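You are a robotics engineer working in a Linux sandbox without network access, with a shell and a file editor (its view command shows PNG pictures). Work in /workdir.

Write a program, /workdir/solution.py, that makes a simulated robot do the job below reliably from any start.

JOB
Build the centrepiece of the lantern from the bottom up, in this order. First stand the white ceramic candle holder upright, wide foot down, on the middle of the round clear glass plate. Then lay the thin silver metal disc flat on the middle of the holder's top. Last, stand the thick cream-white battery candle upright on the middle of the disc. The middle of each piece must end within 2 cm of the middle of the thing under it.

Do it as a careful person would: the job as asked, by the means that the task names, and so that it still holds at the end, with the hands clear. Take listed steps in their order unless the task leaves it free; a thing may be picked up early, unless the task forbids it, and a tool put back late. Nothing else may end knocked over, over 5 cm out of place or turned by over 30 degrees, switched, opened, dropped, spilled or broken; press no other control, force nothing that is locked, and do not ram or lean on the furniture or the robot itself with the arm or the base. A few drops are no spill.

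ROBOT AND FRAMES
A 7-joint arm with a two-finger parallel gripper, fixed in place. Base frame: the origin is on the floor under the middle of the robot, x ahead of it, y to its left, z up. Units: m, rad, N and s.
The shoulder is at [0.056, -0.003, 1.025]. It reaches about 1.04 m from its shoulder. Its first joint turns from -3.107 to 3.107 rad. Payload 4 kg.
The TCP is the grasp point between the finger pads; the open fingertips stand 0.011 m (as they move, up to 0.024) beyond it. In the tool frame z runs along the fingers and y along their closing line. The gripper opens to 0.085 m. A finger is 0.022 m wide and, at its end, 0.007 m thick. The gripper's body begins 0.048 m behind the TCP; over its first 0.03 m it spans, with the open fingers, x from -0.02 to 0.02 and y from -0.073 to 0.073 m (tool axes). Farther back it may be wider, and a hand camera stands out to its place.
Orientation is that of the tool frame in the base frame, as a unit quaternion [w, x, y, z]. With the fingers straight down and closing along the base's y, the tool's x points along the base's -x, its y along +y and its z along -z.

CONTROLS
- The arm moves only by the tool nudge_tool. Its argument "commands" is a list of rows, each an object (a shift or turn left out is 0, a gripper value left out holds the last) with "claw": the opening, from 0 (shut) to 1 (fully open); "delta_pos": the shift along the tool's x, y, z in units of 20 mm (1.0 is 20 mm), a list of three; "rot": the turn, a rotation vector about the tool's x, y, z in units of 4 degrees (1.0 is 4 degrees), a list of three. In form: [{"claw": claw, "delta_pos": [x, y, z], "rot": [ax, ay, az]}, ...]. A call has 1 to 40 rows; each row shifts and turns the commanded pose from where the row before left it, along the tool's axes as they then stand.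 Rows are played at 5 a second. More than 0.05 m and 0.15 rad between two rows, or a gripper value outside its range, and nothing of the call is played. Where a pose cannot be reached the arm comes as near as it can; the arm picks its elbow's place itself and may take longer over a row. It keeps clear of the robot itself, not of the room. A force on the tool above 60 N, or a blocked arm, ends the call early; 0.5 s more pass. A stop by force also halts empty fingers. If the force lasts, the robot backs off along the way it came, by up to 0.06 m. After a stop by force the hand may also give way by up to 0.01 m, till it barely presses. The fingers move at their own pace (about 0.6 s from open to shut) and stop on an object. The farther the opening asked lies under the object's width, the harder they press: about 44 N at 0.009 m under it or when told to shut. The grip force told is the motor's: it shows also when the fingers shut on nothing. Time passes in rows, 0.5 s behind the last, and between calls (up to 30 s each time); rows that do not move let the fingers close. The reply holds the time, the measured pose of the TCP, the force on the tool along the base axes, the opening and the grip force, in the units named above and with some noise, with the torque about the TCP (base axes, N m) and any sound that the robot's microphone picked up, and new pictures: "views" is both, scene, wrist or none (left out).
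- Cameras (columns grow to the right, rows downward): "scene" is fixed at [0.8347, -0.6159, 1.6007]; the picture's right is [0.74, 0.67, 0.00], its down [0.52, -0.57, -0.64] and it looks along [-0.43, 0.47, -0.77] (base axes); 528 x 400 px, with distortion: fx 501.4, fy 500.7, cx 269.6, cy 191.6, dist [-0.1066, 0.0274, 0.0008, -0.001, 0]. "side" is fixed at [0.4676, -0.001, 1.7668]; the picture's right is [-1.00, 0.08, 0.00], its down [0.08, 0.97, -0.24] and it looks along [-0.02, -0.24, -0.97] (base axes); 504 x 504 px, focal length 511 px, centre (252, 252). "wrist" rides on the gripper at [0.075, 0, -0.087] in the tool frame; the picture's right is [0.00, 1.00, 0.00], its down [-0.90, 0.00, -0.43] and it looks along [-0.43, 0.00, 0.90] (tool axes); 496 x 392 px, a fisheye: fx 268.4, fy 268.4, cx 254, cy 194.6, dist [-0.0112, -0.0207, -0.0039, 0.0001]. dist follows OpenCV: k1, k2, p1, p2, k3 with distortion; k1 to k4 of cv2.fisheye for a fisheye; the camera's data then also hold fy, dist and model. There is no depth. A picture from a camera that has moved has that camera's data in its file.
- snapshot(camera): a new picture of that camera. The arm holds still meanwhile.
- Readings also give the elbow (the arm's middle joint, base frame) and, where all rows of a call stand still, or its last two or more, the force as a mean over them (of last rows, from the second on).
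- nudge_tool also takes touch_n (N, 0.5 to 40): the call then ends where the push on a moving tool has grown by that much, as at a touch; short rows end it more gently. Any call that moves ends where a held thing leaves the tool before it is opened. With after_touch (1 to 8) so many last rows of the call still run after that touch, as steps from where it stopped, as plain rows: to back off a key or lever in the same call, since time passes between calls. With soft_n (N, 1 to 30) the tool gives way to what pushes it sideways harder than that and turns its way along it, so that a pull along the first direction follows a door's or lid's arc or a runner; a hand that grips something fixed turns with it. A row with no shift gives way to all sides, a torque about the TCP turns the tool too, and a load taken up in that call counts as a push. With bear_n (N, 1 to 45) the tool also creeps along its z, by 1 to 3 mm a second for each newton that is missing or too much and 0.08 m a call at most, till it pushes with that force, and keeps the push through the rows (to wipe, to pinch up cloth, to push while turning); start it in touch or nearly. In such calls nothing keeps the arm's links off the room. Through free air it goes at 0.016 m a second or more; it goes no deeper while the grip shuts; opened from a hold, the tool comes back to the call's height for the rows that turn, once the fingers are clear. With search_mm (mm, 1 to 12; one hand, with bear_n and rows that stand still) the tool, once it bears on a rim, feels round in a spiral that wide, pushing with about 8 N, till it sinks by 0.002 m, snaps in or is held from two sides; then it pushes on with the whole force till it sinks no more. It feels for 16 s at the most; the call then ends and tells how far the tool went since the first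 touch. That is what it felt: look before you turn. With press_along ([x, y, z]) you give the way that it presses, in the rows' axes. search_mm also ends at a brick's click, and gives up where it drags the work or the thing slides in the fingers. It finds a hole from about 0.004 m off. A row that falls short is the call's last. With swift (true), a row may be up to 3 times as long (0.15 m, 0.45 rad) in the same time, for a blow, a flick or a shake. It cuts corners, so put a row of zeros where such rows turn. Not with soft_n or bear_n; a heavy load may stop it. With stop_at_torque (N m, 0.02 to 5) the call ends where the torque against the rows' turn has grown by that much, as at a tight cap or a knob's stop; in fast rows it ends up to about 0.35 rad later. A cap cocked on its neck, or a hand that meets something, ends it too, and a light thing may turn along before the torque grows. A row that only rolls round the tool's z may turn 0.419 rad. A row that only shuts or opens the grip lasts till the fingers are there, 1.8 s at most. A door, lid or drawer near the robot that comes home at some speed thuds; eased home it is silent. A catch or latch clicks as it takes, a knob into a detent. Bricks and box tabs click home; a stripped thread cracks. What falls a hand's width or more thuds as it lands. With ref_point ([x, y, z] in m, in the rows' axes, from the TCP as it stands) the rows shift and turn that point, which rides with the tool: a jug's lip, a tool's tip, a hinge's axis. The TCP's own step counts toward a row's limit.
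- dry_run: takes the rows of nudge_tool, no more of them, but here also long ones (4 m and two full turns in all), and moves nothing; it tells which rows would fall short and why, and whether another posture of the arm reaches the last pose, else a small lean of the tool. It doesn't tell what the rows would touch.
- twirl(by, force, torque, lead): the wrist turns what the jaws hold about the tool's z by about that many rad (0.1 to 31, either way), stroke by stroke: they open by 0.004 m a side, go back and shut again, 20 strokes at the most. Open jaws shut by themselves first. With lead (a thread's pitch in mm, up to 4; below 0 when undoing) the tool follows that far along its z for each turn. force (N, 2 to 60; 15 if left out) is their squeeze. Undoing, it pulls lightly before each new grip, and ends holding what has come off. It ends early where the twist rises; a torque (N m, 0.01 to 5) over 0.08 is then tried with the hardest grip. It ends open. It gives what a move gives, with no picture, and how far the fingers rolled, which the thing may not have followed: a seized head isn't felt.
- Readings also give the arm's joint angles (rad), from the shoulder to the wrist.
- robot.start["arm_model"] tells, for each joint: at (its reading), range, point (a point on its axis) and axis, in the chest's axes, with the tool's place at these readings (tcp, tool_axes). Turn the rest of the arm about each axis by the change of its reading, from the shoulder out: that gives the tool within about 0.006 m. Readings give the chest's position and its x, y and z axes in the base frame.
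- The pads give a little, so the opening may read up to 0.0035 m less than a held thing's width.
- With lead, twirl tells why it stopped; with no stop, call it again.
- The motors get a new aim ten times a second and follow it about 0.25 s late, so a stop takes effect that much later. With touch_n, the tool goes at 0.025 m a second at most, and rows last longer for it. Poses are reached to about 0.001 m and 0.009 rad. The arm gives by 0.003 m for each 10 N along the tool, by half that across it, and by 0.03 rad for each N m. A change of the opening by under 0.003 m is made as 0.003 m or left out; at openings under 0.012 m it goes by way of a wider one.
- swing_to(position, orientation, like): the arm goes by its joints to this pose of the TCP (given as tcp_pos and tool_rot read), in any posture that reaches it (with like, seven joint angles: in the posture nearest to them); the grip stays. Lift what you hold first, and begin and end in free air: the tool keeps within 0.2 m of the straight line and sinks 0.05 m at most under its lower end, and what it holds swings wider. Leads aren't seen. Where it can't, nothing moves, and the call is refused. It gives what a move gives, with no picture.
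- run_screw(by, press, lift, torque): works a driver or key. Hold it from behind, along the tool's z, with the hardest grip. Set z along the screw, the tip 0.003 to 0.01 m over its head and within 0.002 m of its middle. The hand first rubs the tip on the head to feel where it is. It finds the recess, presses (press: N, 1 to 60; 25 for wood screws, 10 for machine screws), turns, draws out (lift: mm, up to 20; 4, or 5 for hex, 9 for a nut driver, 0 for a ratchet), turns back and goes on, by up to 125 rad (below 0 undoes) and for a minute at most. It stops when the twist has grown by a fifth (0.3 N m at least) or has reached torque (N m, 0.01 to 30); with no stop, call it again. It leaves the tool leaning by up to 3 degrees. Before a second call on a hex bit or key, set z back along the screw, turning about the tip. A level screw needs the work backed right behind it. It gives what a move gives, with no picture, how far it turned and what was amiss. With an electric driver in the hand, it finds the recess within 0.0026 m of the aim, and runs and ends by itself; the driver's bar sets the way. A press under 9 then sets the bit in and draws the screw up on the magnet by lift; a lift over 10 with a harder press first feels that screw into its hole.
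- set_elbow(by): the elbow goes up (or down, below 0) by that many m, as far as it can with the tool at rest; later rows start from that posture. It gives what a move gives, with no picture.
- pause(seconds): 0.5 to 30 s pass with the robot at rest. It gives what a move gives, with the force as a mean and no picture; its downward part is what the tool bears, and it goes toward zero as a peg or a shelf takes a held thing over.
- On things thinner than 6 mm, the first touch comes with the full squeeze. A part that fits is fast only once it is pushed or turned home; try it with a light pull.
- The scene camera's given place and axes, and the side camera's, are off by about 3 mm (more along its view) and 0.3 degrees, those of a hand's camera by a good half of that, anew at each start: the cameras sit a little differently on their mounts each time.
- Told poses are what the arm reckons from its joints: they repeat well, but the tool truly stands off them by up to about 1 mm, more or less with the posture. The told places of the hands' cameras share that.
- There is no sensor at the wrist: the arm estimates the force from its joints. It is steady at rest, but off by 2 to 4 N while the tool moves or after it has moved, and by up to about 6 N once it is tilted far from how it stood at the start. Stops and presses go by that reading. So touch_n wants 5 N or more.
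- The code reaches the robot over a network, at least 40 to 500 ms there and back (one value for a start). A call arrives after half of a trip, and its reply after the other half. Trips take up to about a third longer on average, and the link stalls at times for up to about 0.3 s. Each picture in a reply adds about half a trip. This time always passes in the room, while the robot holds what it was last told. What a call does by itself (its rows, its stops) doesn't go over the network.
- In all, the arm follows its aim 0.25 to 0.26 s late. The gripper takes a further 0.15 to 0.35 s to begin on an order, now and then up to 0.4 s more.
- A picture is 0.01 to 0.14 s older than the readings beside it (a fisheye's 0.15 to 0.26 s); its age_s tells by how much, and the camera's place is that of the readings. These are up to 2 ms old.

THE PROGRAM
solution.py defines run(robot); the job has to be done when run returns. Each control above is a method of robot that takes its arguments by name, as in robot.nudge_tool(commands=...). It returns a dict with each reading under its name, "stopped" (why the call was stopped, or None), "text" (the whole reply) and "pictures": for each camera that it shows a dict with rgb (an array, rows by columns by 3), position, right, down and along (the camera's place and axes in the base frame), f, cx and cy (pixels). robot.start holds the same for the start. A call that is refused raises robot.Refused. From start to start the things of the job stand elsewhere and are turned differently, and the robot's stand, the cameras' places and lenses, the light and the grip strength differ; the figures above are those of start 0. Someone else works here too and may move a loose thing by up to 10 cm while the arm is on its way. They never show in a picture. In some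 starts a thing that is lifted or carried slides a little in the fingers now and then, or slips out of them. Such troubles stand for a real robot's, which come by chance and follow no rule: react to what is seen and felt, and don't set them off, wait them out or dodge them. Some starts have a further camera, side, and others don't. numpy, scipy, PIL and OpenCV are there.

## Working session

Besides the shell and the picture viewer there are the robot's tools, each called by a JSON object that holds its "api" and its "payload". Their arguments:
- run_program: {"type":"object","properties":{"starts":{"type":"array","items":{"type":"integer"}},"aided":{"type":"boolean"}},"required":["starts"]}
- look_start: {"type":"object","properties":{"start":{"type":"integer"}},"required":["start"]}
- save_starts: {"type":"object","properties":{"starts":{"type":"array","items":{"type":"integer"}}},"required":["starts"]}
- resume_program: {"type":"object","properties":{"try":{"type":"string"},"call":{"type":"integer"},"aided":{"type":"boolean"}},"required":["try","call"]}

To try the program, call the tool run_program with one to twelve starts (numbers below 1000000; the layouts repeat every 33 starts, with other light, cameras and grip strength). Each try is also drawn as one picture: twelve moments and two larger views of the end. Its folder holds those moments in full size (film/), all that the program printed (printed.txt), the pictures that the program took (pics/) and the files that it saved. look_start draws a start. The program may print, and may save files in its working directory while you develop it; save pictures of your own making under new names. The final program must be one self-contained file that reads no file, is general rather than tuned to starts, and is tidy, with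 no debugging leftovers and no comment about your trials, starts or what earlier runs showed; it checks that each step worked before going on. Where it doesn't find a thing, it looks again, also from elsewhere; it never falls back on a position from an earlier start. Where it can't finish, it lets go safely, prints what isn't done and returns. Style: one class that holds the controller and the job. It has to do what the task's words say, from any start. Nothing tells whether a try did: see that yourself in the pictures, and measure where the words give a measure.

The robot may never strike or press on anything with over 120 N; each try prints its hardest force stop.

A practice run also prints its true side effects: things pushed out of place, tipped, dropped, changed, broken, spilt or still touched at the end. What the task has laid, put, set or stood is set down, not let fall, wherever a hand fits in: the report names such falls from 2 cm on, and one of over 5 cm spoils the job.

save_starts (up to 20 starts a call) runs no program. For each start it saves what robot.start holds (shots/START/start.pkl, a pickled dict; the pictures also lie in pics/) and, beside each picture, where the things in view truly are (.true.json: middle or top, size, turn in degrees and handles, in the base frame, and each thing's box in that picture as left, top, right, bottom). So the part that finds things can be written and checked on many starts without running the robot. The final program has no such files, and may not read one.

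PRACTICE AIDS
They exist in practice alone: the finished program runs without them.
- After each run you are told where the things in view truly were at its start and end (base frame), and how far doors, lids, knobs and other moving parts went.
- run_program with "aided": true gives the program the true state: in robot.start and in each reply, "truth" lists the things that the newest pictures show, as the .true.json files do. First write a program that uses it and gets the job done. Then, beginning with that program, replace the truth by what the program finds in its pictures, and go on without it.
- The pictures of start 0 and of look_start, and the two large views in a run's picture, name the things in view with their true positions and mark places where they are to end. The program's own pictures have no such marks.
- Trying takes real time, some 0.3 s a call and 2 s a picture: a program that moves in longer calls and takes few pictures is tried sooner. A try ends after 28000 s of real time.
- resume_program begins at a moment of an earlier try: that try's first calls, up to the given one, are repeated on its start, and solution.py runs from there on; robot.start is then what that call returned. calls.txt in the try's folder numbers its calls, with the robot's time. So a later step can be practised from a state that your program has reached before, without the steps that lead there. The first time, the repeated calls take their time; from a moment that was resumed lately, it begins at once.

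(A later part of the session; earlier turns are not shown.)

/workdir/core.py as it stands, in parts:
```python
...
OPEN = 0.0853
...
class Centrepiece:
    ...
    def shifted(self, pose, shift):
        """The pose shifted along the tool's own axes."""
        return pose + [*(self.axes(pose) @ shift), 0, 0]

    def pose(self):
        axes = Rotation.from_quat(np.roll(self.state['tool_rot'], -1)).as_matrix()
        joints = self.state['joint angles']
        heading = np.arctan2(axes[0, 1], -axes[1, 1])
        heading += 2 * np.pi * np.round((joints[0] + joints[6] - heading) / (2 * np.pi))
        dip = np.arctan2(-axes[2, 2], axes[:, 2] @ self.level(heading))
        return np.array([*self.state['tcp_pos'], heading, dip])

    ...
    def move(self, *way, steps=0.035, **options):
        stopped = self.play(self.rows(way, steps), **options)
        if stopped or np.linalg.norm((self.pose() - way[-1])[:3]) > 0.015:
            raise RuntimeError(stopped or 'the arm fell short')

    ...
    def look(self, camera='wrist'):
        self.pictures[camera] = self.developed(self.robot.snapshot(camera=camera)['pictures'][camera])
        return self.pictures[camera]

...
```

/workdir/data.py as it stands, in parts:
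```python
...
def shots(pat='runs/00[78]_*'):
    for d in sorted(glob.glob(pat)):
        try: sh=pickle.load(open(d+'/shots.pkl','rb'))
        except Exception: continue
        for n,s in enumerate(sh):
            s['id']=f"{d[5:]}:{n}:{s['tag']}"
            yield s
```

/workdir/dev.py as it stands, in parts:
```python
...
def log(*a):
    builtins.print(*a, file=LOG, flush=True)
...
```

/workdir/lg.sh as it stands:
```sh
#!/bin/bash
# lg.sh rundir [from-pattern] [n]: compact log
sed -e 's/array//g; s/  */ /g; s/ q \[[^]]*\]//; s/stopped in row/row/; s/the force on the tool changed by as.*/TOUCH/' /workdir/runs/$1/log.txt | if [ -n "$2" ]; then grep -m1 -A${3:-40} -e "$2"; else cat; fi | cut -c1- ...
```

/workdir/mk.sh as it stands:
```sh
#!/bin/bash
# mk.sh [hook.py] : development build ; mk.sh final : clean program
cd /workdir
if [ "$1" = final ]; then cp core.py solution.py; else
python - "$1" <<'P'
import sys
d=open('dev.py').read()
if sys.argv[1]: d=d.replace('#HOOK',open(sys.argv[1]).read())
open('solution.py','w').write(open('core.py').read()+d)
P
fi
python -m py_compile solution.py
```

{"api": "run_program", "payload": {"starts": [10,12,1,17,19,20], "aided": true}}

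```text
start 10: the program ran to its end; ended at 135 s after 78 calls; force stops 0; side effects: none; picture: runs/016_start10/film.png
truly, at the start (base frame, m): candle holder middle [0.026, -0.68, 0.818], turned -153.0 degrees; round glass plate top [0.439, -0.482, 0.764], turned -45.0 degrees; metal disc middle [0.139, -0.485, 0.762], turned 95.0 degrees; battery candle middle [0.266, -0.633, 0.811], turned -51.0 degrees; metal disc top [0.139, -0.485, 0.763], turned 95.0 degrees; small wooden block middle [0.212, -0.714, 0.765], turned 35.0 degrees; adhesive tube cap middle [0.307, -0.24, 0.779], turned -54.0 degrees; wooden slat middle [0.367, -0.34, 0.773], turned 56.0 degrees; small wooden block middle [0.135, -0.785, 0.765], turned -57.0 degrees; small wooden block middle [0.186, -0.787, 0.765], turned -37.0 degrees; wooden finial middle [0.269, -0.778, 0.785], turned -45.0 degrees; round glass plate middle [0.439, -0.482, 0.762], turned -45.0 degrees; craft adhesive tube middle [0.357, -0.203, 0.771], turned -54.0 degrees
truly, at the end (base frame, m): candle holder middle [0.445, -0.482, 0.822], turned -112.0 degrees; round glass plate top [0.439, -0.482, 0.764], turned -45.0 degrees; metal disc middle [0.451, -0.48, 0.882], turned 90.0 degrees; battery candle middle [0.453, -0.48, 0.935], turned -24.0 degrees; metal disc top [0.451, -0.48, 0.883], turned 90.0 degrees; round glass plate middle [0.439, -0.482, 0.762], turned -45.0 degrees; wooden slat middle [0.367, -0.34, 0.773], turned 56.0 degrees; wooden slat middle [0.565, -0.403, 0.773], turned -50.0 degrees; wooden slat middle [0.572, -0.378, 0.773], turned -50.0 degrees; wooden slat middle [0.486, -0.633, 0.773], turned 51.0 degrees; adhesive tube cap middle [0.307, -0.24, 0.779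], turned -54.0 degrees; craft adhesive tube middle [0.357, -0.203, 0.771], turned -54.0 degrees; loaded glue stick middle [0.603, -0.787, 0.918], slid to 0.0 (shut 0.0, open 0.134); hot glue gun middle [0.568, -0.806, 0.792], turned 29.0 degrees; small wooden block middle [0.212, -0.714, 0.765], turned 35.0 degrees
truly, parts that move: loaded glue stick slides from 0 (shut) to 134 (open) mm: 0 at the start, 0 to 0 on the way, 0 at the end; battery candle button slides from 0 (shut) to 3 (open) mm: -0 at the start, -0 to -0 on the way, -0 at the end; glue gun trigger turns from 0 (shut) to 20 (open) degrees: -0 at the start, -0 to -0 on the way, -0 at the end
Trouble with the disc: stopped in row 12: the held thing left the tool; the commanded pose
Trouble with the disc: stopped in row 12: the held thing left the tool; the commanded pose
left [] t 134

start 12: the program ran to its end; ended at 167 s after 81 calls; force stops 0; side effects: none; picture: runs/016_start12/film.png
truly, at the start (base frame, m): candle holder middle [0.424, -0.292, 0.818], turned -98.0 degrees; round glass plate top [0.651, -0.03, 0.764], turned 0.0 degrees; metal disc middle [0.458, -0.487, 0.762], turned -137.0 degrees; battery candle middle [0.631, -0.254, 0.811], turned 5.0 degrees; metal disc top [0.458, -0.487, 0.763], turned -137.0 degrees; wooden slat middle [0.5, 0.019, 0.773], turned 101.0 degrees; adhesive tube cap middle [0.387, 0.047, 0.779], turned -9.0 degrees; craft adhesive tube middle [0.396, 0.109, 0.771], turned -9.0 degrees; round glass plate middle [0.651, -0.03, 0.762], turned 0.0 degrees; wooden slat middle [0.685, 0.115, 0.773], turned -5.0 degrees; wooden slat middle [0.671, 0.137, 0.773], turned -5.0 degrees; wooden slat middle [0.791, -0.105, 0.773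], turned 96.0 degrees
truly, at the end (base frame, m): candle holder middle [0.651, -0.03, 0.822], turned -81.0 degrees; round glass plate top [0.651, -0.03, 0.764], turned 0.0 degrees; metal disc middle [0.65, -0.026, 0.882], turned -136.0 degrees; battery candle middle [0.65, -0.025, 0.935], turned 27.0 degrees; metal disc top [0.65, -0.026, 0.883], turned -136.0 degrees; round glass plate middle [0.651, -0.03, 0.762], turned 0.0 degrees; wooden slat middle [0.5, 0.019, 0.773], turned 101.0 degrees; wooden slat middle [0.685, 0.115, 0.773], turned -5.0 degrees; wooden slat middle [0.671, 0.137, 0.773], turned -5.0 degrees; wooden slat middle [0.791, -0.105, 0.773], turned 96.0 degrees; adhesive tube cap middle [0.387, 0.047, 0.779], turned -9.0 degrees; craft adhesive tube middle [0.396, 0.109, 0.771], turned -9.0 degrees; loaded glue stick middle [0.983, -0.13, 0.918], slid to 0.0 (shut 0.0, open 0.134); hot glue gun middle [0.971, -0.169, 0.792], turned 74.0 degrees; small wooden block middle [0.655, -0.355, 0.765], turned 80.0 degrees
truly, parts that move: loaded glue stick slides from 0 (shut) to 134 (open) mm: 0 at the start, 0 to 0 on the way, 0 at the end; battery candle button slides from 0 (shut) to 3 (open) mm: -0 at the start, -0 to -0 on the way, -0 at the end; glue gun trigger turns from 0 (shut) to 20 (open) degrees: -0 at the start, -0 to -0 on the way, -0 at the end
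Trouble with the disc: stopped in row 12: the held thing left the tool; the commanded pose
Trouble with the disc: stopped in row 17: the held thing left the tool; the commanded pose
left [] t 167

start 1: the program ran to its end; ended at 307 s after 165 calls; force stops 0; side effects: none; picture: runs/016_start1/film.png
truly, at the start (base frame, m): candle holder middle [0.327, -0.584, 0.818], turned -34.0 degrees; round glass plate top [0.475, -0.446, 0.764], turned -45.0 degrees; metal disc middle [0.128, -0.441, 0.762], turned 179.0 degrees; battery candle middle [0.382, -0.679, 0.811], turned -45.0 degrees; metal disc top [0.128, -0.441, 0.763], turned 179.0 degrees
truly, at the end (base frame, m): candle holder middle [0.475, -0.442, 0.822], turned -88.0 degrees; round glass plate top [0.475, -0.446, 0.764], turned -45.0 degrees; metal disc middle [0.477, -0.441, 0.882], turned -136.0 degrees; battery candle middle [0.478, -0.44, 0.935], turned -38.0 degrees; metal disc top [0.477, -0.441, 0.883], turned -136.0 degrees; round glass plate middle [0.475, -0.446, 0.762], turned -45.0 degrees; wooden slat middle [0.403, -0.304, 0.773], turned 56.0 degrees; wooden slat middle [0.601, -0.368, 0.773], turned -50.0 degrees; wooden slat middle [0.607, -0.342, 0.773], turned -50.0 degrees; wooden slat middle [0.521, -0.598, 0.773], turned 51.0 degrees; adhesive tube cap middle [0.342, -0.205, 0.779], turned -54.0 degrees; craft adhesive tube middle [0.393, -0.168, 0.771], turned -54.0 degrees; loaded glue stick middle [0.638, -0.752, 0.918], slid to 0.0 (shut 0.0, open 0.134); hot glue gun middle [0.603, -0.771, 0.792], turned 29.0 degrees; small wooden block middle [0.247, -0.679, 0.765], turned 35.0 degrees
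truly, parts that move: loaded glue stick slides from 0 (shut) to 134 (open) mm: 0 at the start, 0 to 0 on the way, 0 at the end; battery candle button slides from 0 (shut) to 3 (open) mm: -0 at the start, -0 to -0 on the way, -0 at the end; glue gun trigger turns from 0 (shut) to 20 (open) degrees: -0 at the start, -0 to -0 on the way, -0 at the end; glue gun stand turns from 0 (shut) to 120 (open) degrees: -0 at the start, -0 to -0 on the way, -0 at the end
Trouble with the holder: the holder is not where it was
Trouble with the disc: stopped in row 14: the held thing left the tool; the commanded pose
Trouble with the disc: the disc is not where it was
Trouble with the disc: stopped in row 9: the held thing left the tool; the commanded pose 
Trouble with the disc: stopped in row 8: the held thing left the tool; the commanded pose 
left [] t 307

start 17: the program ran to its end; ended at 135 s after 69 calls; force stops 0; side effects: none; picture: runs/016_start17/film.png
truly, at the start (base frame, m): candle holder middle [0.169, -0.663, 0.818], turned -171.0 degrees; round glass plate top [0.475, -0.517, 0.764], turned -45.0 degrees; metal disc middle [0.141, -0.504, 0.762], turned -68.0 degrees; battery candle middle [0.327, -0.689, 0.811], turned -156.0 degrees; metal disc top [0.141, -0.504, 0.763], turned -68.0 degrees
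truly, at the end (base frame, m): candle holder middle [0.477, -0.518, 0.822], turned -152.0 degrees; round glass plate top [0.475, -0.517, 0.764], turned -45.0 degrees; metal disc middle [0.476, -0.516, 0.882], turned -69.0 degrees; battery candle middle [0.479, -0.516, 0.935], turned -145.0 degrees; metal disc top [0.476, -0.516, 0.883], turned -69.0 degrees; battery candle button middle [0.511, -0.494, 0.901], slid to -0.0 (shut 0.0, open 0.003); round glass plate middle [0.475, -0.517, 0.762], turned -45.0 degrees; wooden slat middle [0.403, -0.375, 0.773], turned 56.0 degrees; wooden slat middle [0.601, -0.438, 0.773], turned -50.0 degrees; wooden slat middle [0.607, -0.413, 0.773], turned -50.0 degrees; wooden slat middle [0.521, -0.669, 0.773], turned 51.0 degrees; adhesive tube cap middle [0.342, -0.275, 0.779], turned -54.0 degrees; craft adhesive tube middle [0.393, -0.238, 0.771], turned -54.0 degrees; loaded glue stick middle [0.638, -0.822, 0.918], slid to 0.0 (shut 0.0, open 0.134); hot glue gun middle [0.603, -0.842, 0.792], turned 29.0 degrees; small wooden block middle [0.248, -0.749, 0.765], turned 35.0 degrees
truly, parts that move: loaded glue stick slides from 0 (shut) to 134 (open) mm: 0 at the start, 0 to 0 on the way, 0 at the end; glue gun trigger turns from 0 (shut) to 20 (open) degrees: -0 at the start, -0 to -0 on the way, -0 at the end; glue gun stand turns from 0 (shut) to 120 (open) degrees: -0 at the start, -0 to -0 on the way, -0 at the end; battery candle button slides from 0 (shut) to 3 (open) mm: -0 at the start, -0 to -0 on the way, -0 at the end
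Trouble with the candle: the candle is not where it was
left [] t 135

start 19: the program ran to its end; ended at 142 s after 69 calls; force stops 0; side effects: none; picture: runs/016_start19/film.png
truly, at the start (base frame, m): candle holder middle [0.075, -0.676, 0.818], turned 80.0 degrees; round glass plate top [0.475, -0.446, 0.764], turned -45.0 degrees; metal disc middle [0.191, -0.469, 0.762], turned -45.0 degrees; battery candle middle [0.287, -0.583, 0.811], turned 173.0 degrees; metal disc top [0.191, -0.469, 0.763], turned -45.0 degrees
truly, at the end (base frame, m): candle holder middle [0.478, -0.447, 0.822], turned 101.0 degrees; round glass plate top [0.475, -0.446, 0.764], turned -45.0 degrees; metal disc middle [0.479, -0.445, 0.882], turned -45.0 degrees; battery candle middle [0.48, -0.448, 0.935], turned 165.0 degrees; metal disc top [0.479, -0.445, 0.883], turned -45.0 degrees; battery candle button middle [0.517, -0.458, 0.901], slid to -0.0 (shut 0.0, open 0.003); round glass plate middle [0.475, -0.446, 0.762], turned -45.0 degrees; wooden slat middle [0.403, -0.304, 0.773], turned 56.0 degrees; wooden slat middle [0.601, -0.368, 0.773], turned -50.0 degrees; wooden slat middle [0.607, -0.342, 0.773], turned -50.0 degrees; wooden slat middle [0.521, -0.598, 0.773], turned 51.0 degrees; adhesive tube cap middle [0.342, -0.205, 0.779], turned -54.0 degrees; craft adhesive tube middle [0.393, -0.168, 0.771], turned -54.0 degrees; loaded glue stick middle [0.638, -0.751, 0.918], slid to 0.0 (shut 0.0, open 0.134); hot glue gun middle [0.603, -0.771, 0.792], turned 29.0 degrees; small wooden block middle [0.248, -0.679, 0.765], turned 35.0 degrees
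truly, parts that move: loaded glue stick slides from 0 (shut) to 134 (open) mm: 0 at the start, 0 to 0 on the way, 0 at the end; glue gun trigger turns from 0 (shut) to 20 (open) degrees: -0 at the start, -0 to -0 on the way, -0 at the end; battery candle button slides from 0 (shut) to 3 (open) mm: -0 at the start, -0 to -0 on the way, -0 at the end
Trouble with the candle: the candle is not where it was
left [] t 142

start 20: the program ran to its end; ended at 134 s after 73 calls; force stops 0; side effects: none; picture: runs/016_start20/film.png
truly, at the start (base frame, m): candle holder middle [0.454, -0.322, 0.818], turned 16.0 degrees; round glass plate top [0.601, -0.08, 0.764], turned 0.0 degrees; metal disc middle [0.47, -0.502, 0.762], turned -153.0 degrees; battery candle middle [0.7, -0.31, 0.811], turned 0.0 degrees; metal disc top [0.47, -0.502, 0.763], turned -153.0 degrees; wooden slat middle [0.45, -0.031, 0.773], turned 101.0 degrees; adhesive tube cap middle [0.337, -0.003, 0.779], turned -9.0 degrees; round glass plate middle [0.601, -0.08, 0.762], turned 0.0 degrees; craft adhesive tube middle [0.346, 0.059, 0.771], turned -9.0 degrees; wooden slat middle [0.635, 0.065, 0.773], turned -5.0 degrees; wooden slat middle [0.621, 0.087, 0.773], turned -5.0 degrees; wooden slat middle [0.741, -0.155, 0.773], turned 96.0 degrees
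truly, at the end (base frame, m): candle holder middle [0.602, -0.082, 0.822], turned 46.0 degrees; round glass plate top [0.601, -0.08, 0.764], turned 0.0 degrees; metal disc middle [0.602, -0.081, 0.882], turned -149.0 degrees; battery candle middle [0.6, -0.087, 0.935], turned -3.0 degrees; metal disc top [0.602, -0.081, 0.883], turned -149.0 degrees; round glass plate middle [0.601, -0.08, 0.762], turned 0.0 degrees; wooden slat middle [0.45, -0.031, 0.773], turned 101.0 degrees; wooden slat middle [0.635, 0.065, 0.773], turned -5.0 degrees; wooden slat middle [0.621, 0.087, 0.773], turned -5.0 degrees; wooden slat middle [0.741, -0.155, 0.773], turned 96.0 degrees; adhesive tube cap middle [0.337, -0.003, 0.779], turned -9.0 degrees; craft adhesive tube middle [0.346, 0.059, 0.771], turned -9.0 degrees; loaded glue stick middle [0.933, -0.18, 0.918], slid to 0.0 (shut 0.0, open 0.134); hot glue gun middle [0.921, -0.219, 0.792], turned 74.0 degrees; small wooden block middle [0.605, -0.405, 0.765], turned 80.0 degrees
truly, parts that move: loaded glue stick slides from 0 (shut) to 134 (open) mm: 0 at the start, 0 to 0 on the way, 0 at the end; battery candle button slides from 0 (shut) to 3 (open) mm: -0 at the start, -0 to -0 on the way, -0 at the end; glue gun trigger turns from 0 (shut) to 20 (open) degrees: -0 at the start, -0 to -0 on the way, -0 at the end; glue gun stand turns from 0 (shut) to 120 (open) degrees: -0 at the start, -0 to -0 on the way, -0 at the end
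Trouble with the disc: the disc is not where it was
left [] t 134
```

```bash
cd /workdir; for d in 016_start10 016_start12 016_start1; do echo == $d; ./lg.sh $d | grep -E "carry the disc|left the tool; the commanded pos$|held thing|INSPECT|drag" | grep -v '^##' | cut -c1-200; done
```

```text
== 016_start10
INSPECT ('holder', None) {'holder': 0, 'disc': 0, 'candle': 0} [(([ 0.026, -0.68 , 0.818]), 0), (([ 0.139, -0.485, 0.762]), 0), (([ 0.266, -0.633, 0.811]), 0), (([ 0.439, -0.482, 0.762]), 0)]
INSPECT ('disc', None) {'holder': 1, 'disc': 0, 'candle': 0} [(([ 0.445, -0.482, 0.822]), 0), (([ 0.139, -0.485, 0.762]), 0), (([ 0.266, -0.633, 0.811]), 0), (([ 0.439, -0.482, 0.762]), 0)]
 plan carry the disc 2.89 [([[0.139,-0.484,0.809,-1.408,1.571],[0.198,-0.408,0.809,-1.408,1.571],[0.265,-0.399,0.809,-1.408,1.571],[0.265,-0.399,0.904,-1.408,1.571],[0.447,-0.48,0.904,-1.408,1.571]])]
 play 16 [] [ 0.2927 -0.4107 0.9012 -1.4066 1.571 ] F [-2.6, -2.1, 2.7] w 0.0772 0.1 t 74.6 row 12: the held thing left the tool; the commanded pose is ['heard: thud']
INSPECT ('disc', None) {'holder': 1, 'disc': 1, 'candle': 0} [(([ 0.445, -0.482, 0.822]), 0), (([ 0.263, -0.397, 0.762]), 0), (([ 0.266, -0.633, 0.811]), 0), (([ 0.439, -0.482, 0.762]), 0)]
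 plan carry the disc 2.0 [([[0.265,-0.396,0.809,-0.569,1.571],[0.266,-0.402,0.809,-0.569,1.571],[0.266,-0.402,0.904,-0.569,1.571],[0.449,-0.483,0.904,-0.569,1.571]])]
 play 12 [] [ 0.4501 -0.4805 0.8982 -0.572 1.5798] F [0.6, -1.4, 1.9] w 0.078 0.1 t 102.7 row 12: the held thing left the tool; the commanded pose is 
INSPECT ('candle', None) {'holder': 1, 'disc': 2, 'candle': 0} [(([ 0.445, -0.482, 0.822]), 0), (([ 0.451, -0.48 , 0.882]), 0), (([ 0.266, -0.633, 0.811]), 0), (([ 0.439, -0.482, 0.762]), 0)]
INSPECT (None, None) {'holder': 1, 'disc': 2, 'candle': 1} [(([ 0.445, -0.482, 0.822]), 0), (([ 0.451, -0.48 , 0.882]), 0), (([ 0.453, -0.48 , 0.935]), 0), (([ 0.439, -0.482, 0.762]), 0)]
== 016_start12
INSPECT ('holder', None) {'holder': 0, 'disc': 0, 'candle': 0} [(([ 0.424, -0.292, 0.818]), 0), (([ 0.458, -0.487, 0.762]), 0), (([ 0.631, -0.254, 0.811]), 0), (([ 0.651, -0.03 , 0.762]), 0)]
INSPECT ('disc', None) {'holder': 1, 'disc': 0, 'candle': 0} [(([ 0.651, -0.03 , 0.822]), 0), (([ 0.458, -0.487, 0.762]), 0), (([ 0.631, -0.254, 0.811]), 0), (([ 0.651, -0.03 , 0.762]), 0)]
 plan carry the disc 3.25 [([[0.458,-0.487,0.809,-0.886,1.571],[0.468,-0.11,0.809,-0.886,1.571],[0.468,-0.11,0.904,-0.886,1.571],[0.65,-0.028,0.904,-0.886,1.571]])]
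 play 22 [] [ 0.4667 -0.1673 0.8064 -0.8906 1.5718] F [-0.6, 0.2, 0.0] w 0.0775 0.1 t 89.7 row 12: the held thing left the tool; the commanded pose is 
INSPECT ('disc', None) {'holder': 1, 'disc': 1, 'candle': 0} [(([ 0.651, -0.03 , 0.822]), 0), (([ 0.463, -0.275, 0.762]), 0), (([ 0.631, -0.254, 0.811]), 0), (([ 0.651, -0.03 , 0.762]), 0)]
 plan carry the disc 2.61 [([[0.463,-0.274,0.809,-0.249,1.571],[0.468,-0.11,0.809,-0.249,1.571],[0.468,-0.11,0.904,-0.249,1.571],[0.65,-0.028,0.904,-0.249,1.571]])]
 play 17 [] [ 0.6504 -0.027 0.8983 -0.2445 1.5785] F [0.9, 0.7, -1.4] w 0.0756 0.0 t 128.5 row 17: the held thing left the tool; the commanded pose is 
INSPECT ('candle', None) {'holder': 1, 'disc': 2, 'candle': 0} [(([ 0.651, -0.03 , 0.822]), 0), (([ 0.65 , -0.026, 0.882]), 0), (([ 0.631, -0.254, 0.811]), 0), (([ 0.651, -0.03 , 0.762]), 0)]
INSPECT (None, None) {'holder': 1, 'disc': 2, 'candle': 1} [(([ 0.651, -0.03 , 0.822]), 0), (([ 0.65 , -0.026, 0.882]), 0), (([ 0.65 , -0.025, 0.935]), 0), (([ 0.651, -0.03 , 0.762]), 0)]
== 016_start1
INSPECT ('holder', None) {'holder': 0, 'disc': 0, 'candle': 0} [(([ 0.327, -0.584, 0.818]), 0), (([ 0.128, -0.441, 0.762]), 0), (([ 0.382, -0.679, 0.811]), 0), (([ 0.475, -0.446, 0.762]), 0)]
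INSPECT ('holder', ([ 0.4383, -0.3744, 0.879 ])) {'holder': 1, 'disc': 0, 'candle': 0} [(([ 0.439, -0.374, 0.822]), 0), (([ 0.128, -0.441, 0.762]), 0), (([ 0.382, -0.679, 0.811]), 0), (([ 0.475, -0.44
INSPECT ('holder', ([ 0.4382, -0.3742, 0.879 ])) {'holder': 2, 'disc': 0, 'candle': 0} [(([ 0.439, -0.374, 0.822]), 0), (([ 0.128, -0.441, 0.762]), 0), (([ 0.382, -0.679, 0.811]), 0), (([ 0.475, -0.44
INSPECT ('disc', None) {'holder': 3, 'disc': 0, 'candle': 0} [(([ 0.475, -0.442, 0.822]), 0), (([ 0.128, -0.441, 0.762]), 0), (([ 0.382, -0.679, 0.811]), 0), (([ 0.475, -0.446, 0.762]), 0)]
 plan carry the disc 1.56 [([[0.127,-0.443,0.809,-0.722,1.571],[0.347,-0.539,0.809,-0.722,1.571],[0.347,-0.539,0.904,-0.722,1.571],[0.477,-0.445,0.904,-0.722,1.571]])]
 play 16 [] [ 0.3879 -0.5086 0.9014 -0.7175 1.5715] F [1.5, -0.5, -0.4] w 0.0773 0.1 t 153.6 row 14: the held thing left the tool; the commanded pose is 
INSPECT ('disc', None) {'holder': 3, 'disc': 1, 'candle': 0} [(([ 0.475, -0.442, 0.822]), 0), (([ 0.349, -0.562, 0.762]), 0), (([ 0.382, -0.679, 0.811]), 0), (([ 0.475, -0.446, 0.762]), 0)]
 plan carry the disc 1.33 [([[0.349,-0.565,0.809,-0.4,1.571],[0.347,-0.538,0.809,-0.4,1.571],[0.347,-0.538,0.904,-0.4,1.571],[0.477,-0.444,0.904,-0.4,1.571]])]
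INSPECT ('disc', None) {'holder': 3, 'disc': 2, 'candle': 0} [(([ 0.475, -0.442, 0.822]), 0), (([ 0.273, -0.548, 0.762]), 0), (([ 0.382, -0.679, 0.811]), 0), (([ 0.475, -0.446, 0.762]), 0)]
 plan carry the disc 1.19 [([[0.272,-0.552,0.809,-1.728,1.571],[0.294,-0.526,0.809,-1.728,1.571],[0.294,-0.526,0.904,-1.728,1.571],[0.477,-0.445,0.904,-1.728,1.571]])]
 play 12 [] [ 0.3503 -0.4993 0.9007 -1.7321 1.5693] F [-0.3, 1.1, -0.3] w 0.0773 0.0 t 207.7 row 9: the held thing left the tool; the commanded pose is ['heard: thud']
INSPECT ('disc', None) {'holder': 3, 'disc': 3, 'candle': 0} [(([ 0.475, -0.442, 0.822]), 0), (([ 0.288, -0.517, 0.762]), 0), (([ 0.382, -0.679, 0.811]), 0), (([ 0.475, -0.446, 0.762]), 0)]
 plan carry the disc 1.16 [([[0.288,-0.521,0.809,-1.332,1.571],[0.294,-0.526,0.809,-1.332,1.571],[0.294,-0.526,0.904,-1.332,1.571],[0.477,-0.444,0.904,-1.332,1.571]])]
 play 13 [] [ 0.2951 -0.5242 0.8984 -1.3326 1.5761] F [1.1, 0.8, -0.3] w 0.0773 0.0 t 238.4 row 8: the held thing left the tool; the commanded pose is 
INSPECT ('disc', None) {'holder': 3, 'disc': 4, 'candle': 0} [(([ 0.475, -0.442, 0.822]), 0), (([ 0.291, -0.524, 0.762]), 0), (([ 0.382, -0.679, 0.811]), 0), (([ 0.475, -0.446, 0.762]), 0)]
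 plan carry the disc 1.15 [([[0.29,-0.528,0.809,-1.159,1.571],[0.295,-0.526,0.809,-1.159,1.571],[0.295,-0.526,0.904,-1.159,1.571],[0.478,-0.444,0.904,-1.159,1.571]])]
INSPECT ('candle', None) {'holder': 3, 'disc': 5, 'candle': 0} [(([ 0.475, -0.442, 0.822]), 0), (([ 0.477, -0.441, 0.882]), 0), (([ 0.382, -0.679, 0.811]), 0), (([ 0.475, -0.446, 0.762]), 0)]
INSPECT (None, None) {'holder': 3, 'disc': 5, 'candle': 1} [(([ 0.475, -0.442, 0.822]), 0), (([ 0.477, -0.441, 0.882]), 0), (([ 0.478, -0.44 , 0.935]), 0), (([ 0.475, -0.446, 0.762]), 0)]
```

```bash
cd /workdir; ./lg.sh 016_start1 "plan carry the holder" 75 | grep -v "^ look" | cut -c1-190
```

```text
 plan carry the holder 1.48 [([0.327,-0.582,0.844,-1.669,0.14]),([[0.327,-0.582,0.894,-1.669,0.14],[0.477,-0.443,0.898,-1.521,0.14]]),([0.477,-0.443,0.848,-1.521,0.14])]
 swing [ 0.3356 -0.4935 1.01 -1.6693 0.1396] [-0.6 0.7 0. 2.2 -1.2 -1.3 0.3]
 -> [-0.555, 0.674, 0.002, 2.155, -1.175, -1.297, 0.288]
 play 5 [] [ 0.3359 -0.4934 0.9017 -1.6728 0.136 ] F [0.7, 0.8, -2.0] w 0.0851 0.0 t 21.5 
 confirm holder (0.54, ([-0.8, 4.2]), ([-1.6, 0. ])) (([ 0.327, -0.584, 0.818]), 0)
 play 10 ['touch_n'] [ 0.3342 -0.4887 0.8565 -1.6628 0.1381] F [1.7, 0.6, -2.3] w 0.0851 0.1 t 24.5 
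 confirm holder (0.43, ([-2.4, -5.6]), ([-4. , -5.6])) (([ 0.327, -0.584, 0.818]), 0)
 play 8 [] [ 0.3255 -0.5787 0.8438 -1.6704 0.1375] F [0.7, -0.2, -2.9] w 0.0851 0.0 t 27.1 
 confirm holder (0.63, ([-0.8, -0.8]), ([-2.4, -0.8])) (([ 0.327, -0.584, 0.818]), 0)
 play 1 [] [ 0.326 -0.5789 0.8442 -1.6704 0.1375] F [2.8, 0.8, -1.4] w 0.042 39.9 t 29.6 
 play 15 [] [ 0.4771 -0.4429 0.898 -1.5268 0.1442] F [1.6, -0.4, -4.4] w 0.04 40.0 t 33.3 
 play 23 ['touch_n'] [ 0.4771 -0.4442 0.8585 -1.5216 0.1392] F [2.1, 1.2, -1.5] w 0.04 39.7 t 36.6 row 13: TOUCH
 play 13 ['touch_n'] [ 0.4762 -0.4432 0.8581 -1.5138 0.1311] F [2.4, 0.2, -1.0] w 0.04 40.3 t 38.0 row 3: TOUCH
 touch above 10.1 [ 0.4767 -0.4431 0.848 -1.5206 0.1396]
 play 1 [] [ 0.4764 -0.4424 0.8572 -1.5129 0.1361] F [1.6, -0.3, -3.2] w 0.0851 0.0 t 39.4 
 play 13 [] [ 0.4718 -0.3536 1.0108 -1.5126 0.1402] F [2.3, -0.1, 0.1] w 0.0851 0.1 t 42.7 
 swing [ 0.4558 -0.4263 1.0695 -0.8225 1.1345] [-0.8 0.4 0. 1.4 -0. 0.9 -0. ]
 -> [-0.81, 0.351, 0.028, 1.443, -0.023, 0.911, 0.023]
 locate plate z0.764 [0.4, 0.24] [ 0.4753 -0.4508 0.764 ] [ 0.3 -4.8]
 locate holder z0.879 [0.68, 0.01] [ 0.4383 -0.3744 0.879 ] [-0.7 -0.4]
 locate disc z0.882 [0.12, 0.0] None 
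 locate candle z0.962 [0.17, 0.15] None 
INSPECT ('holder', ([ 0.4383, -0.3744, 0.879 ])) {'holder': 1, 'disc': 0, 'candle': 0} [(([ 0.439, -0.374, 0.822]), 0), (([ 0.128, -0.441, 0.762]), 0), (([ 0.382, -0.679, 0.811]), 0), (([ 0.
 play 8 [] [ 0.3686 -0.6519 1.0198 -1.1281 1.1366] F [2.1, -0.5, -1.8] w 0.0851 0.1 t 53.6 
 locate candle z0.840 [0.79, 0.23] [ 0.3837 -0.6814 0.84 ] [ 1.7 -2.4]
 play 9 [] [ 0.4171 -0.3529 1.0191 -0.7859 1.1369] F [0.6, 0.3, -0.2] w 0.0851 0.1 t 57.3 
 locate holder z0.875 [0.74, 0.02] [ 0.4393 -0.3785 0.875 ] [ 0.3 -4.5]
 grips holder [(0.1, 0.7), (0.1, 0.9), (0.2, 1.0)]
 grips holder [(0.1, 0.9), (0.2, 1.0), (0.2, 0.7)]
 plan carry the holder 0.6 [([0.433,-0.379,0.844,0.088,0.14]),([[0.433,-0.379,0.894,0.088,0.14],[0.469,-0.45,0.898,-0.128,0.14]]),([0.469,-0.45,0.848,-0.128,0.14])]
 swing [ 0.3446 -0.3869 1.01 0.0883 0.1396] [-1.6 0.7 0. 2. 1.8 -1.5 -0.4]
 -> [-1.611, 0.733, 0.017, 1.972, 1.749, -1.515, -0.426]
 play 5 [] [ 0.3444 -0.3854 0.9016 0.0936 0.1403] F [-0.7, 0.3, -2.4] w 0.0851 0.1 t 69.7 
 confirm holder (0.54, ([10.9, 7.6]), ([11.2, 3. ])) (([ 0.439, -0.374, 0.822]), 0)
## Trouble with the holder: the holder is not where it was
 play 1 [] [ 0.3443 -0.3854 0.9016 0.0935 0.1416] F [-0.5, 0.5, -2.2] w 0.0851 0.1 t 70.9 
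 play 11 [] [ 0.2554 -0.3939 1.0105 0.0948 0.1458] F [1.0, -0.3, -2.5] w 0.0851 0.0 t 73.8 
 swing [ 0.4541 -0.4279 1.0695 -0.8264 1.1345] [-0.8 0.4 0. 1.4 -0. 0.9 -0. ]
 -> [-0.822, 0.351, 0.01, 1.44, -0.007, 0.918, 0.009]
 locate plate z0.764 [0.4, 0.23] [ 0.4753 -0.4508 0.764 ] [ 0.3 -4.8]
 locate holder z0.879 [0.67, 0.01] [ 0.4382 -0.3742 0.879 ] [-0.8 -0.2]
 locate disc z0.882 [0.11, 0.0] None 
 locate candle z0.962 [0.16, 0.15] None 
INSPECT ('holder', ([ 0.4382, -0.3742, 0.879 ])) {'holder': 2, 'disc': 0, 'candle': 0} [(([ 0.439, -0.374, 0.822]), 0), (([ 0.128, -0.441, 0.762]), 0), (([ 0.382, -0.679, 0.811]), 0), (([ 0.
 play 8 [] [ 0.3704 -0.6532 1.0199 -1.128 1.1351] F [1.5, -0.1, 0.2] w 0.0851 0.1 t 86.0 
 locate candle z0.840 [0.8, 0.24] [ 0.3849 -0.6814 0.84 ] [ 2.9 -2.4]
 play 9 [] [ 0.416 -0.3524 1.0179 -0.7828 1.1315] F [2.7, 0.3, -0.3] w 0.0851 0.1 t 89.1 
 locate holder z0.875 [0.74, 0.02] [ 0.4392 -0.3783 0.875 ] [ 0.2 -4.3]
 grips holder [(0.1, -0.7), (0.1, -0.9), (0.2, -1.0)]
 grips holder [(0.1, -0.9), (0.2, -1.0), (0.2, -0.7)]
 plan carry the holder 0.59 [([0.44,-0.372,0.844,-1.657,0.14]),([[0.44,-0.372,0.894,-1.657,0.14],[0.475,-0.445,0.898,-1.525,0.14]]),([0.475,-0.445,0.848,-1.525,0.14])]
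 swing [ 0.4474 -0.2836 1.01 -1.6569 0.1396] [ 0.1 0.7 0. 2. -1.8 -1.5 0.4]
 -> [0.038, 0.728, -0.016, 1.972, -1.751, -1.508, 0.436]
 play 5 [] [ 0.4469 -0.2839 0.9012 -1.658 0.1352] F [0.8, 0.2, -0.6] w 0.0851 0.0 t 100.1 
 confirm holder (0.64, ([-4.2, -5. ]), ([-4. , -9.4])) (([ 0.439, -0.374, 0.822]), 0)
 play 10 ['touch_n'] [ 0.4437 -0.2888 0.8558 -1.6569 0.1361] F [0.8, 1.9, -0.7] w 0.0851 0.0 t 103.1 
 confirm holder (0.48, ([ 4.8, -1.6]), ([ 0.8, -11. ])) (([ 0.439, -0.374, 0.822]), 0)
 play 8 [] [ 0.4345 -0.377 0.8439 -1.6582 0.1434] F [1.4, 1.0, -2.8] w 0.0851 0.0 t 105.7 
 confirm holder (0.53, ([4.8, 8. ]), ([ 0.8, -1.4])) (([ 0.439, -0.374, 0.822]), 0)
 play 1 [] [ 0.435 -0.3764 0.8443 -1.6564 0.1435] F [1.4, 0.7, -3.1] w 0.0423 40.3 t 108.2 
 play 9 [] [ 0.4753 -0.446 0.8971 -1.5233 0.1373] F [2.0, 2.0, -4.0] w 0.0423 40.5 t 110.7 
 play 23 ['touch_n'] [ 0.4752 -0.4442 0.8444 -1.5259 0.1431] F [0.8, -0.9, -0.3] w 0.0423 40.7 t 115.9 row 23: TOUCH
 touch above -3.6 [ 0.475 -0.4449 0.848 -1.5246 0.1396]
```

```bash
cd /workdir; sed -n 14,30p runs/016_start1/calls.txt | cut -c1-150; cat > h_r1.py <<'P'
class Exp(Dev):
    def build(self):
        self.opening = OPEN
        for i in range(7):
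            self.look('side'); self.look('scene'); self.look()
            log('EXP', self.state['clock'], self.pose(), self.truth['holder']['pos'], self.truth['holder']['tilt'], self.truth['holder']['yaw'])
            self.move(self.shifted(self.pose(), (0, 0, -0.015)), steps=0.012)
        return []
    def __init__(self, robot):
        robot.start.setdefault('pictures', {})
        if 'arm_model' not in robot.start: robot.start['arm_model'] = {'point': [[0.056, -0.003, 0]]}
        super().__init__(robot)
JOB = Exp
P
./mk.sh h_r1.py
```

```text
14 29.6 s nudge_tool
15 33.3 s nudge_tool
16 36.6 s nudge_tool
17 38.0 s nudge_tool
18 39.4 s nudge_tool
19 42.7 s nudge_tool
20 50.8 s swing_to
21 51.0 s snapshot
22 53.6 s nudge_tool
23 53.8 s snapshot
24 57.3 s nudge_tool
25 57.5 s snapshot
26 67.3 s swing_to
27 69.7 s nudge_tool
28 69.9 s snapshot
29 70.9 s nudge_tool
30 73.8 s nudge_tool
```

{"api": "resume_program", "payload": {"try": "016_start1", "call": 18, "aided": true}}

```text
start 1: the program ran to its end; ended at 53 s after 28 calls; force stops 0; side effects: candle holder is still touched; picture: runs/017_start1/film.png
truly, at the start (base frame, m): candle holder middle [0.327, -0.584, 0.818], turned -34.0 degrees; round glass plate top [0.475, -0.446, 0.764], turned -45.0 degrees; metal disc middle [0.128, -0.441, 0.762], turned 179.0 degrees; battery candle middle [0.382, -0.679, 0.811], turned -45.0 degrees; metal disc top [0.128, -0.441, 0.763], turned 179.0 degrees
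truly, at the end (base frame, m): candle holder middle [0.45, -0.378, 0.827], turned -92.0 degrees; round glass plate top [0.475, -0.446, 0.764], turned -45.0 degrees; metal disc middle [0.128, -0.441, 0.762], turned 179.0 degrees; battery candle middle [0.382, -0.679, 0.811], turned -45.0 degrees; metal disc top [0.128, -0.441, 0.763], turned 179.0 degrees; wooden slat middle [0.403, -0.304, 0.773], turned 56.0 degrees; round glass plate middle [0.475, -0.446, 0.762], turned -45.0 degrees; wooden slat middle [0.601, -0.368, 0.773], turned -50.0 degrees; wooden slat middle [0.607, -0.342, 0.773], turned -50.0 degrees; adhesive tube cap middle [0.342, -0.205, 0.779], turned -54.0 degrees; craft adhesive tube middle [0.393, -0.168, 0.771], turned -54.0 degrees; wooden slat middle [0.521, -0.598, 0.773], turned 51.0 degrees; small wooden block middle [0.247, -0.679, 0.765], turned 35.0 degrees; crumpled wipe middle [0.815, -0.572, 0.768], its own corners [[0.74, -0.594, 0.767], [0.789, -0.648, 0.77], [0.898, -0.547, 0.765], [0.844, -0.491, 0.775]], 78% lying open; wooden finial middle [0.304, -0.742, 0.785], turned -45.0 degrees; loaded glue stick middle [0.638, -0.752, 0.918], slid to 0.0 (shut 0.0, open 0.134)
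truly, parts that move: loaded glue stick slides from 0 (shut) to 134 (open) mm: 0 at the start, 0 to 0 on the way, 0 at the end; glue gun trigger turns from 0 (shut) to 20 (open) degrees: -0 at the start, -0 to -0 on the way, -0 at the end
left [] t 53
```

```bash
cd /workdir; grep -E "EXP|play" runs/017_start1/log.txt | cut -c1-130; python - <<'P'
import pickle,cv2,numpy as np
sh=pickle.load(open('runs/017_start1/shots.pkl','rb'))
def crop(s,p,r=60):
    pic=s['pic']; d=np.array(p)-pic['position']; u=int(pic['f']*(d@pic['right'])/(d@pic['along'])+pic['cx']); v=int(pic['f']*(d@pic['down'])/(d@pic['along'])+pic['cy'])
    im=cv2.copyMakeBorder(pic['rgb'][:,:,::-1],r,r,r,r,0); return cv2.resize(im[v:v+2*r,u:u+2*r],(330,330),interpolation=cv2.INTER_CUBIC)
rows=[np.hstack([crop(sh[3*i+k],(.47,-.41,.84)) for i in (0,2,4,6)]) for k in (0,1)]
rows.append(np.hstack([cv2.resize(sh[3*i+2]['pic']['rgb'][:,:,::-1],(330,261)) for i in (0,2,4,6)]))
cv2.imwrite('v/a.png',np.vstack(rows))
P
```

```text
EXP 39.4 [ 0.4761 -0.4425  0.8571 -1.5129  0.1361] [ 0.458 -0.442  0.824] 3 -17.0
  play 2 [] [ 0.4755 -0.4275  0.8595 -1.514   0.137 ] F [2.3, -1.0, -3.5] w 0.0851 0.1 q [-0.3  1.1 -0.   1.9 -1.2 -1.4  0.1] t 41
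EXP 41.4 [ 0.4755 -0.4275  0.8595 -1.514   0.137 ] [ 0.457 -0.433  0.825] 4 -28.0
  play 2 [] [ 0.4747 -0.4126  0.8622 -1.5134  0.1393] F [0.4, -0.4, -2.2] w 0.0851 0.1 q [-0.3  1.1 -0.1  1.9 -1.2 -1.4  0.1] t 43
EXP 43.5 [ 0.4747 -0.4126  0.8622 -1.5134  0.1393] [ 0.456 -0.423  0.826] 5 -38.0
  play 2 [] [ 0.4741 -0.3979  0.8636 -1.5113  0.1373] F [1.9, 0.9, -2.3] w 0.0851 0.2 q [-0.3  1.1 -0.1  1.9 -1.3 -1.5  0.1] t 45.
EXP 45.5 [ 0.4741 -0.3979  0.8636 -1.5113  0.1373] [ 0.455 -0.414  0.826] 6 -50.0
  play 2 [] [ 0.4734 -0.3829  0.8666 -1.5142  0.1389] F [1.1, 1.5, -3.8] w 0.0851 0.1 q [-0.3  1.1 -0.1  2.  -1.3 -1.5  0.1] t 47.
EXP 47.4 [ 0.4734 -0.3829  0.8666 -1.5142  0.1389] [ 0.454 -0.405  0.827] 7 -63.0
  play 2 [] [ 0.4726 -0.3685  0.868  -1.5124  0.1403] F [1.4, 2.2, -3.7] w 0.0851 0.1 q [-0.2  1.1 -0.1  2.  -1.3 -1.5  0.1] t 49.
EXP 49.4 [ 0.4726 -0.3685  0.868  -1.5124  0.1403] [ 0.453 -0.396  0.827] 7 -75.0
  play 2 [] [ 0.4713 -0.3533  0.8704 -1.5144  0.1383] F [0.7, 1.2, -1.5] w 0.0851 0.1 q [-0.2  1.1 -0.1  2.  -1.4 -1.5  0.1] t 51.
EXP 51.3 [ 0.4713 -0.3533  0.8704 -1.5144  0.1383] [ 0.452 -0.387  0.827] 7 -84.0
  play 2 [] [ 0.4703 -0.3384  0.8724 -1.5132  0.14  ] F [3.0, 0.0, -3.4] w 0.0851 0.0 q [-0.2  1.1 -0.1  2.  -1.4 -1.5  0.1] t 53.
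```

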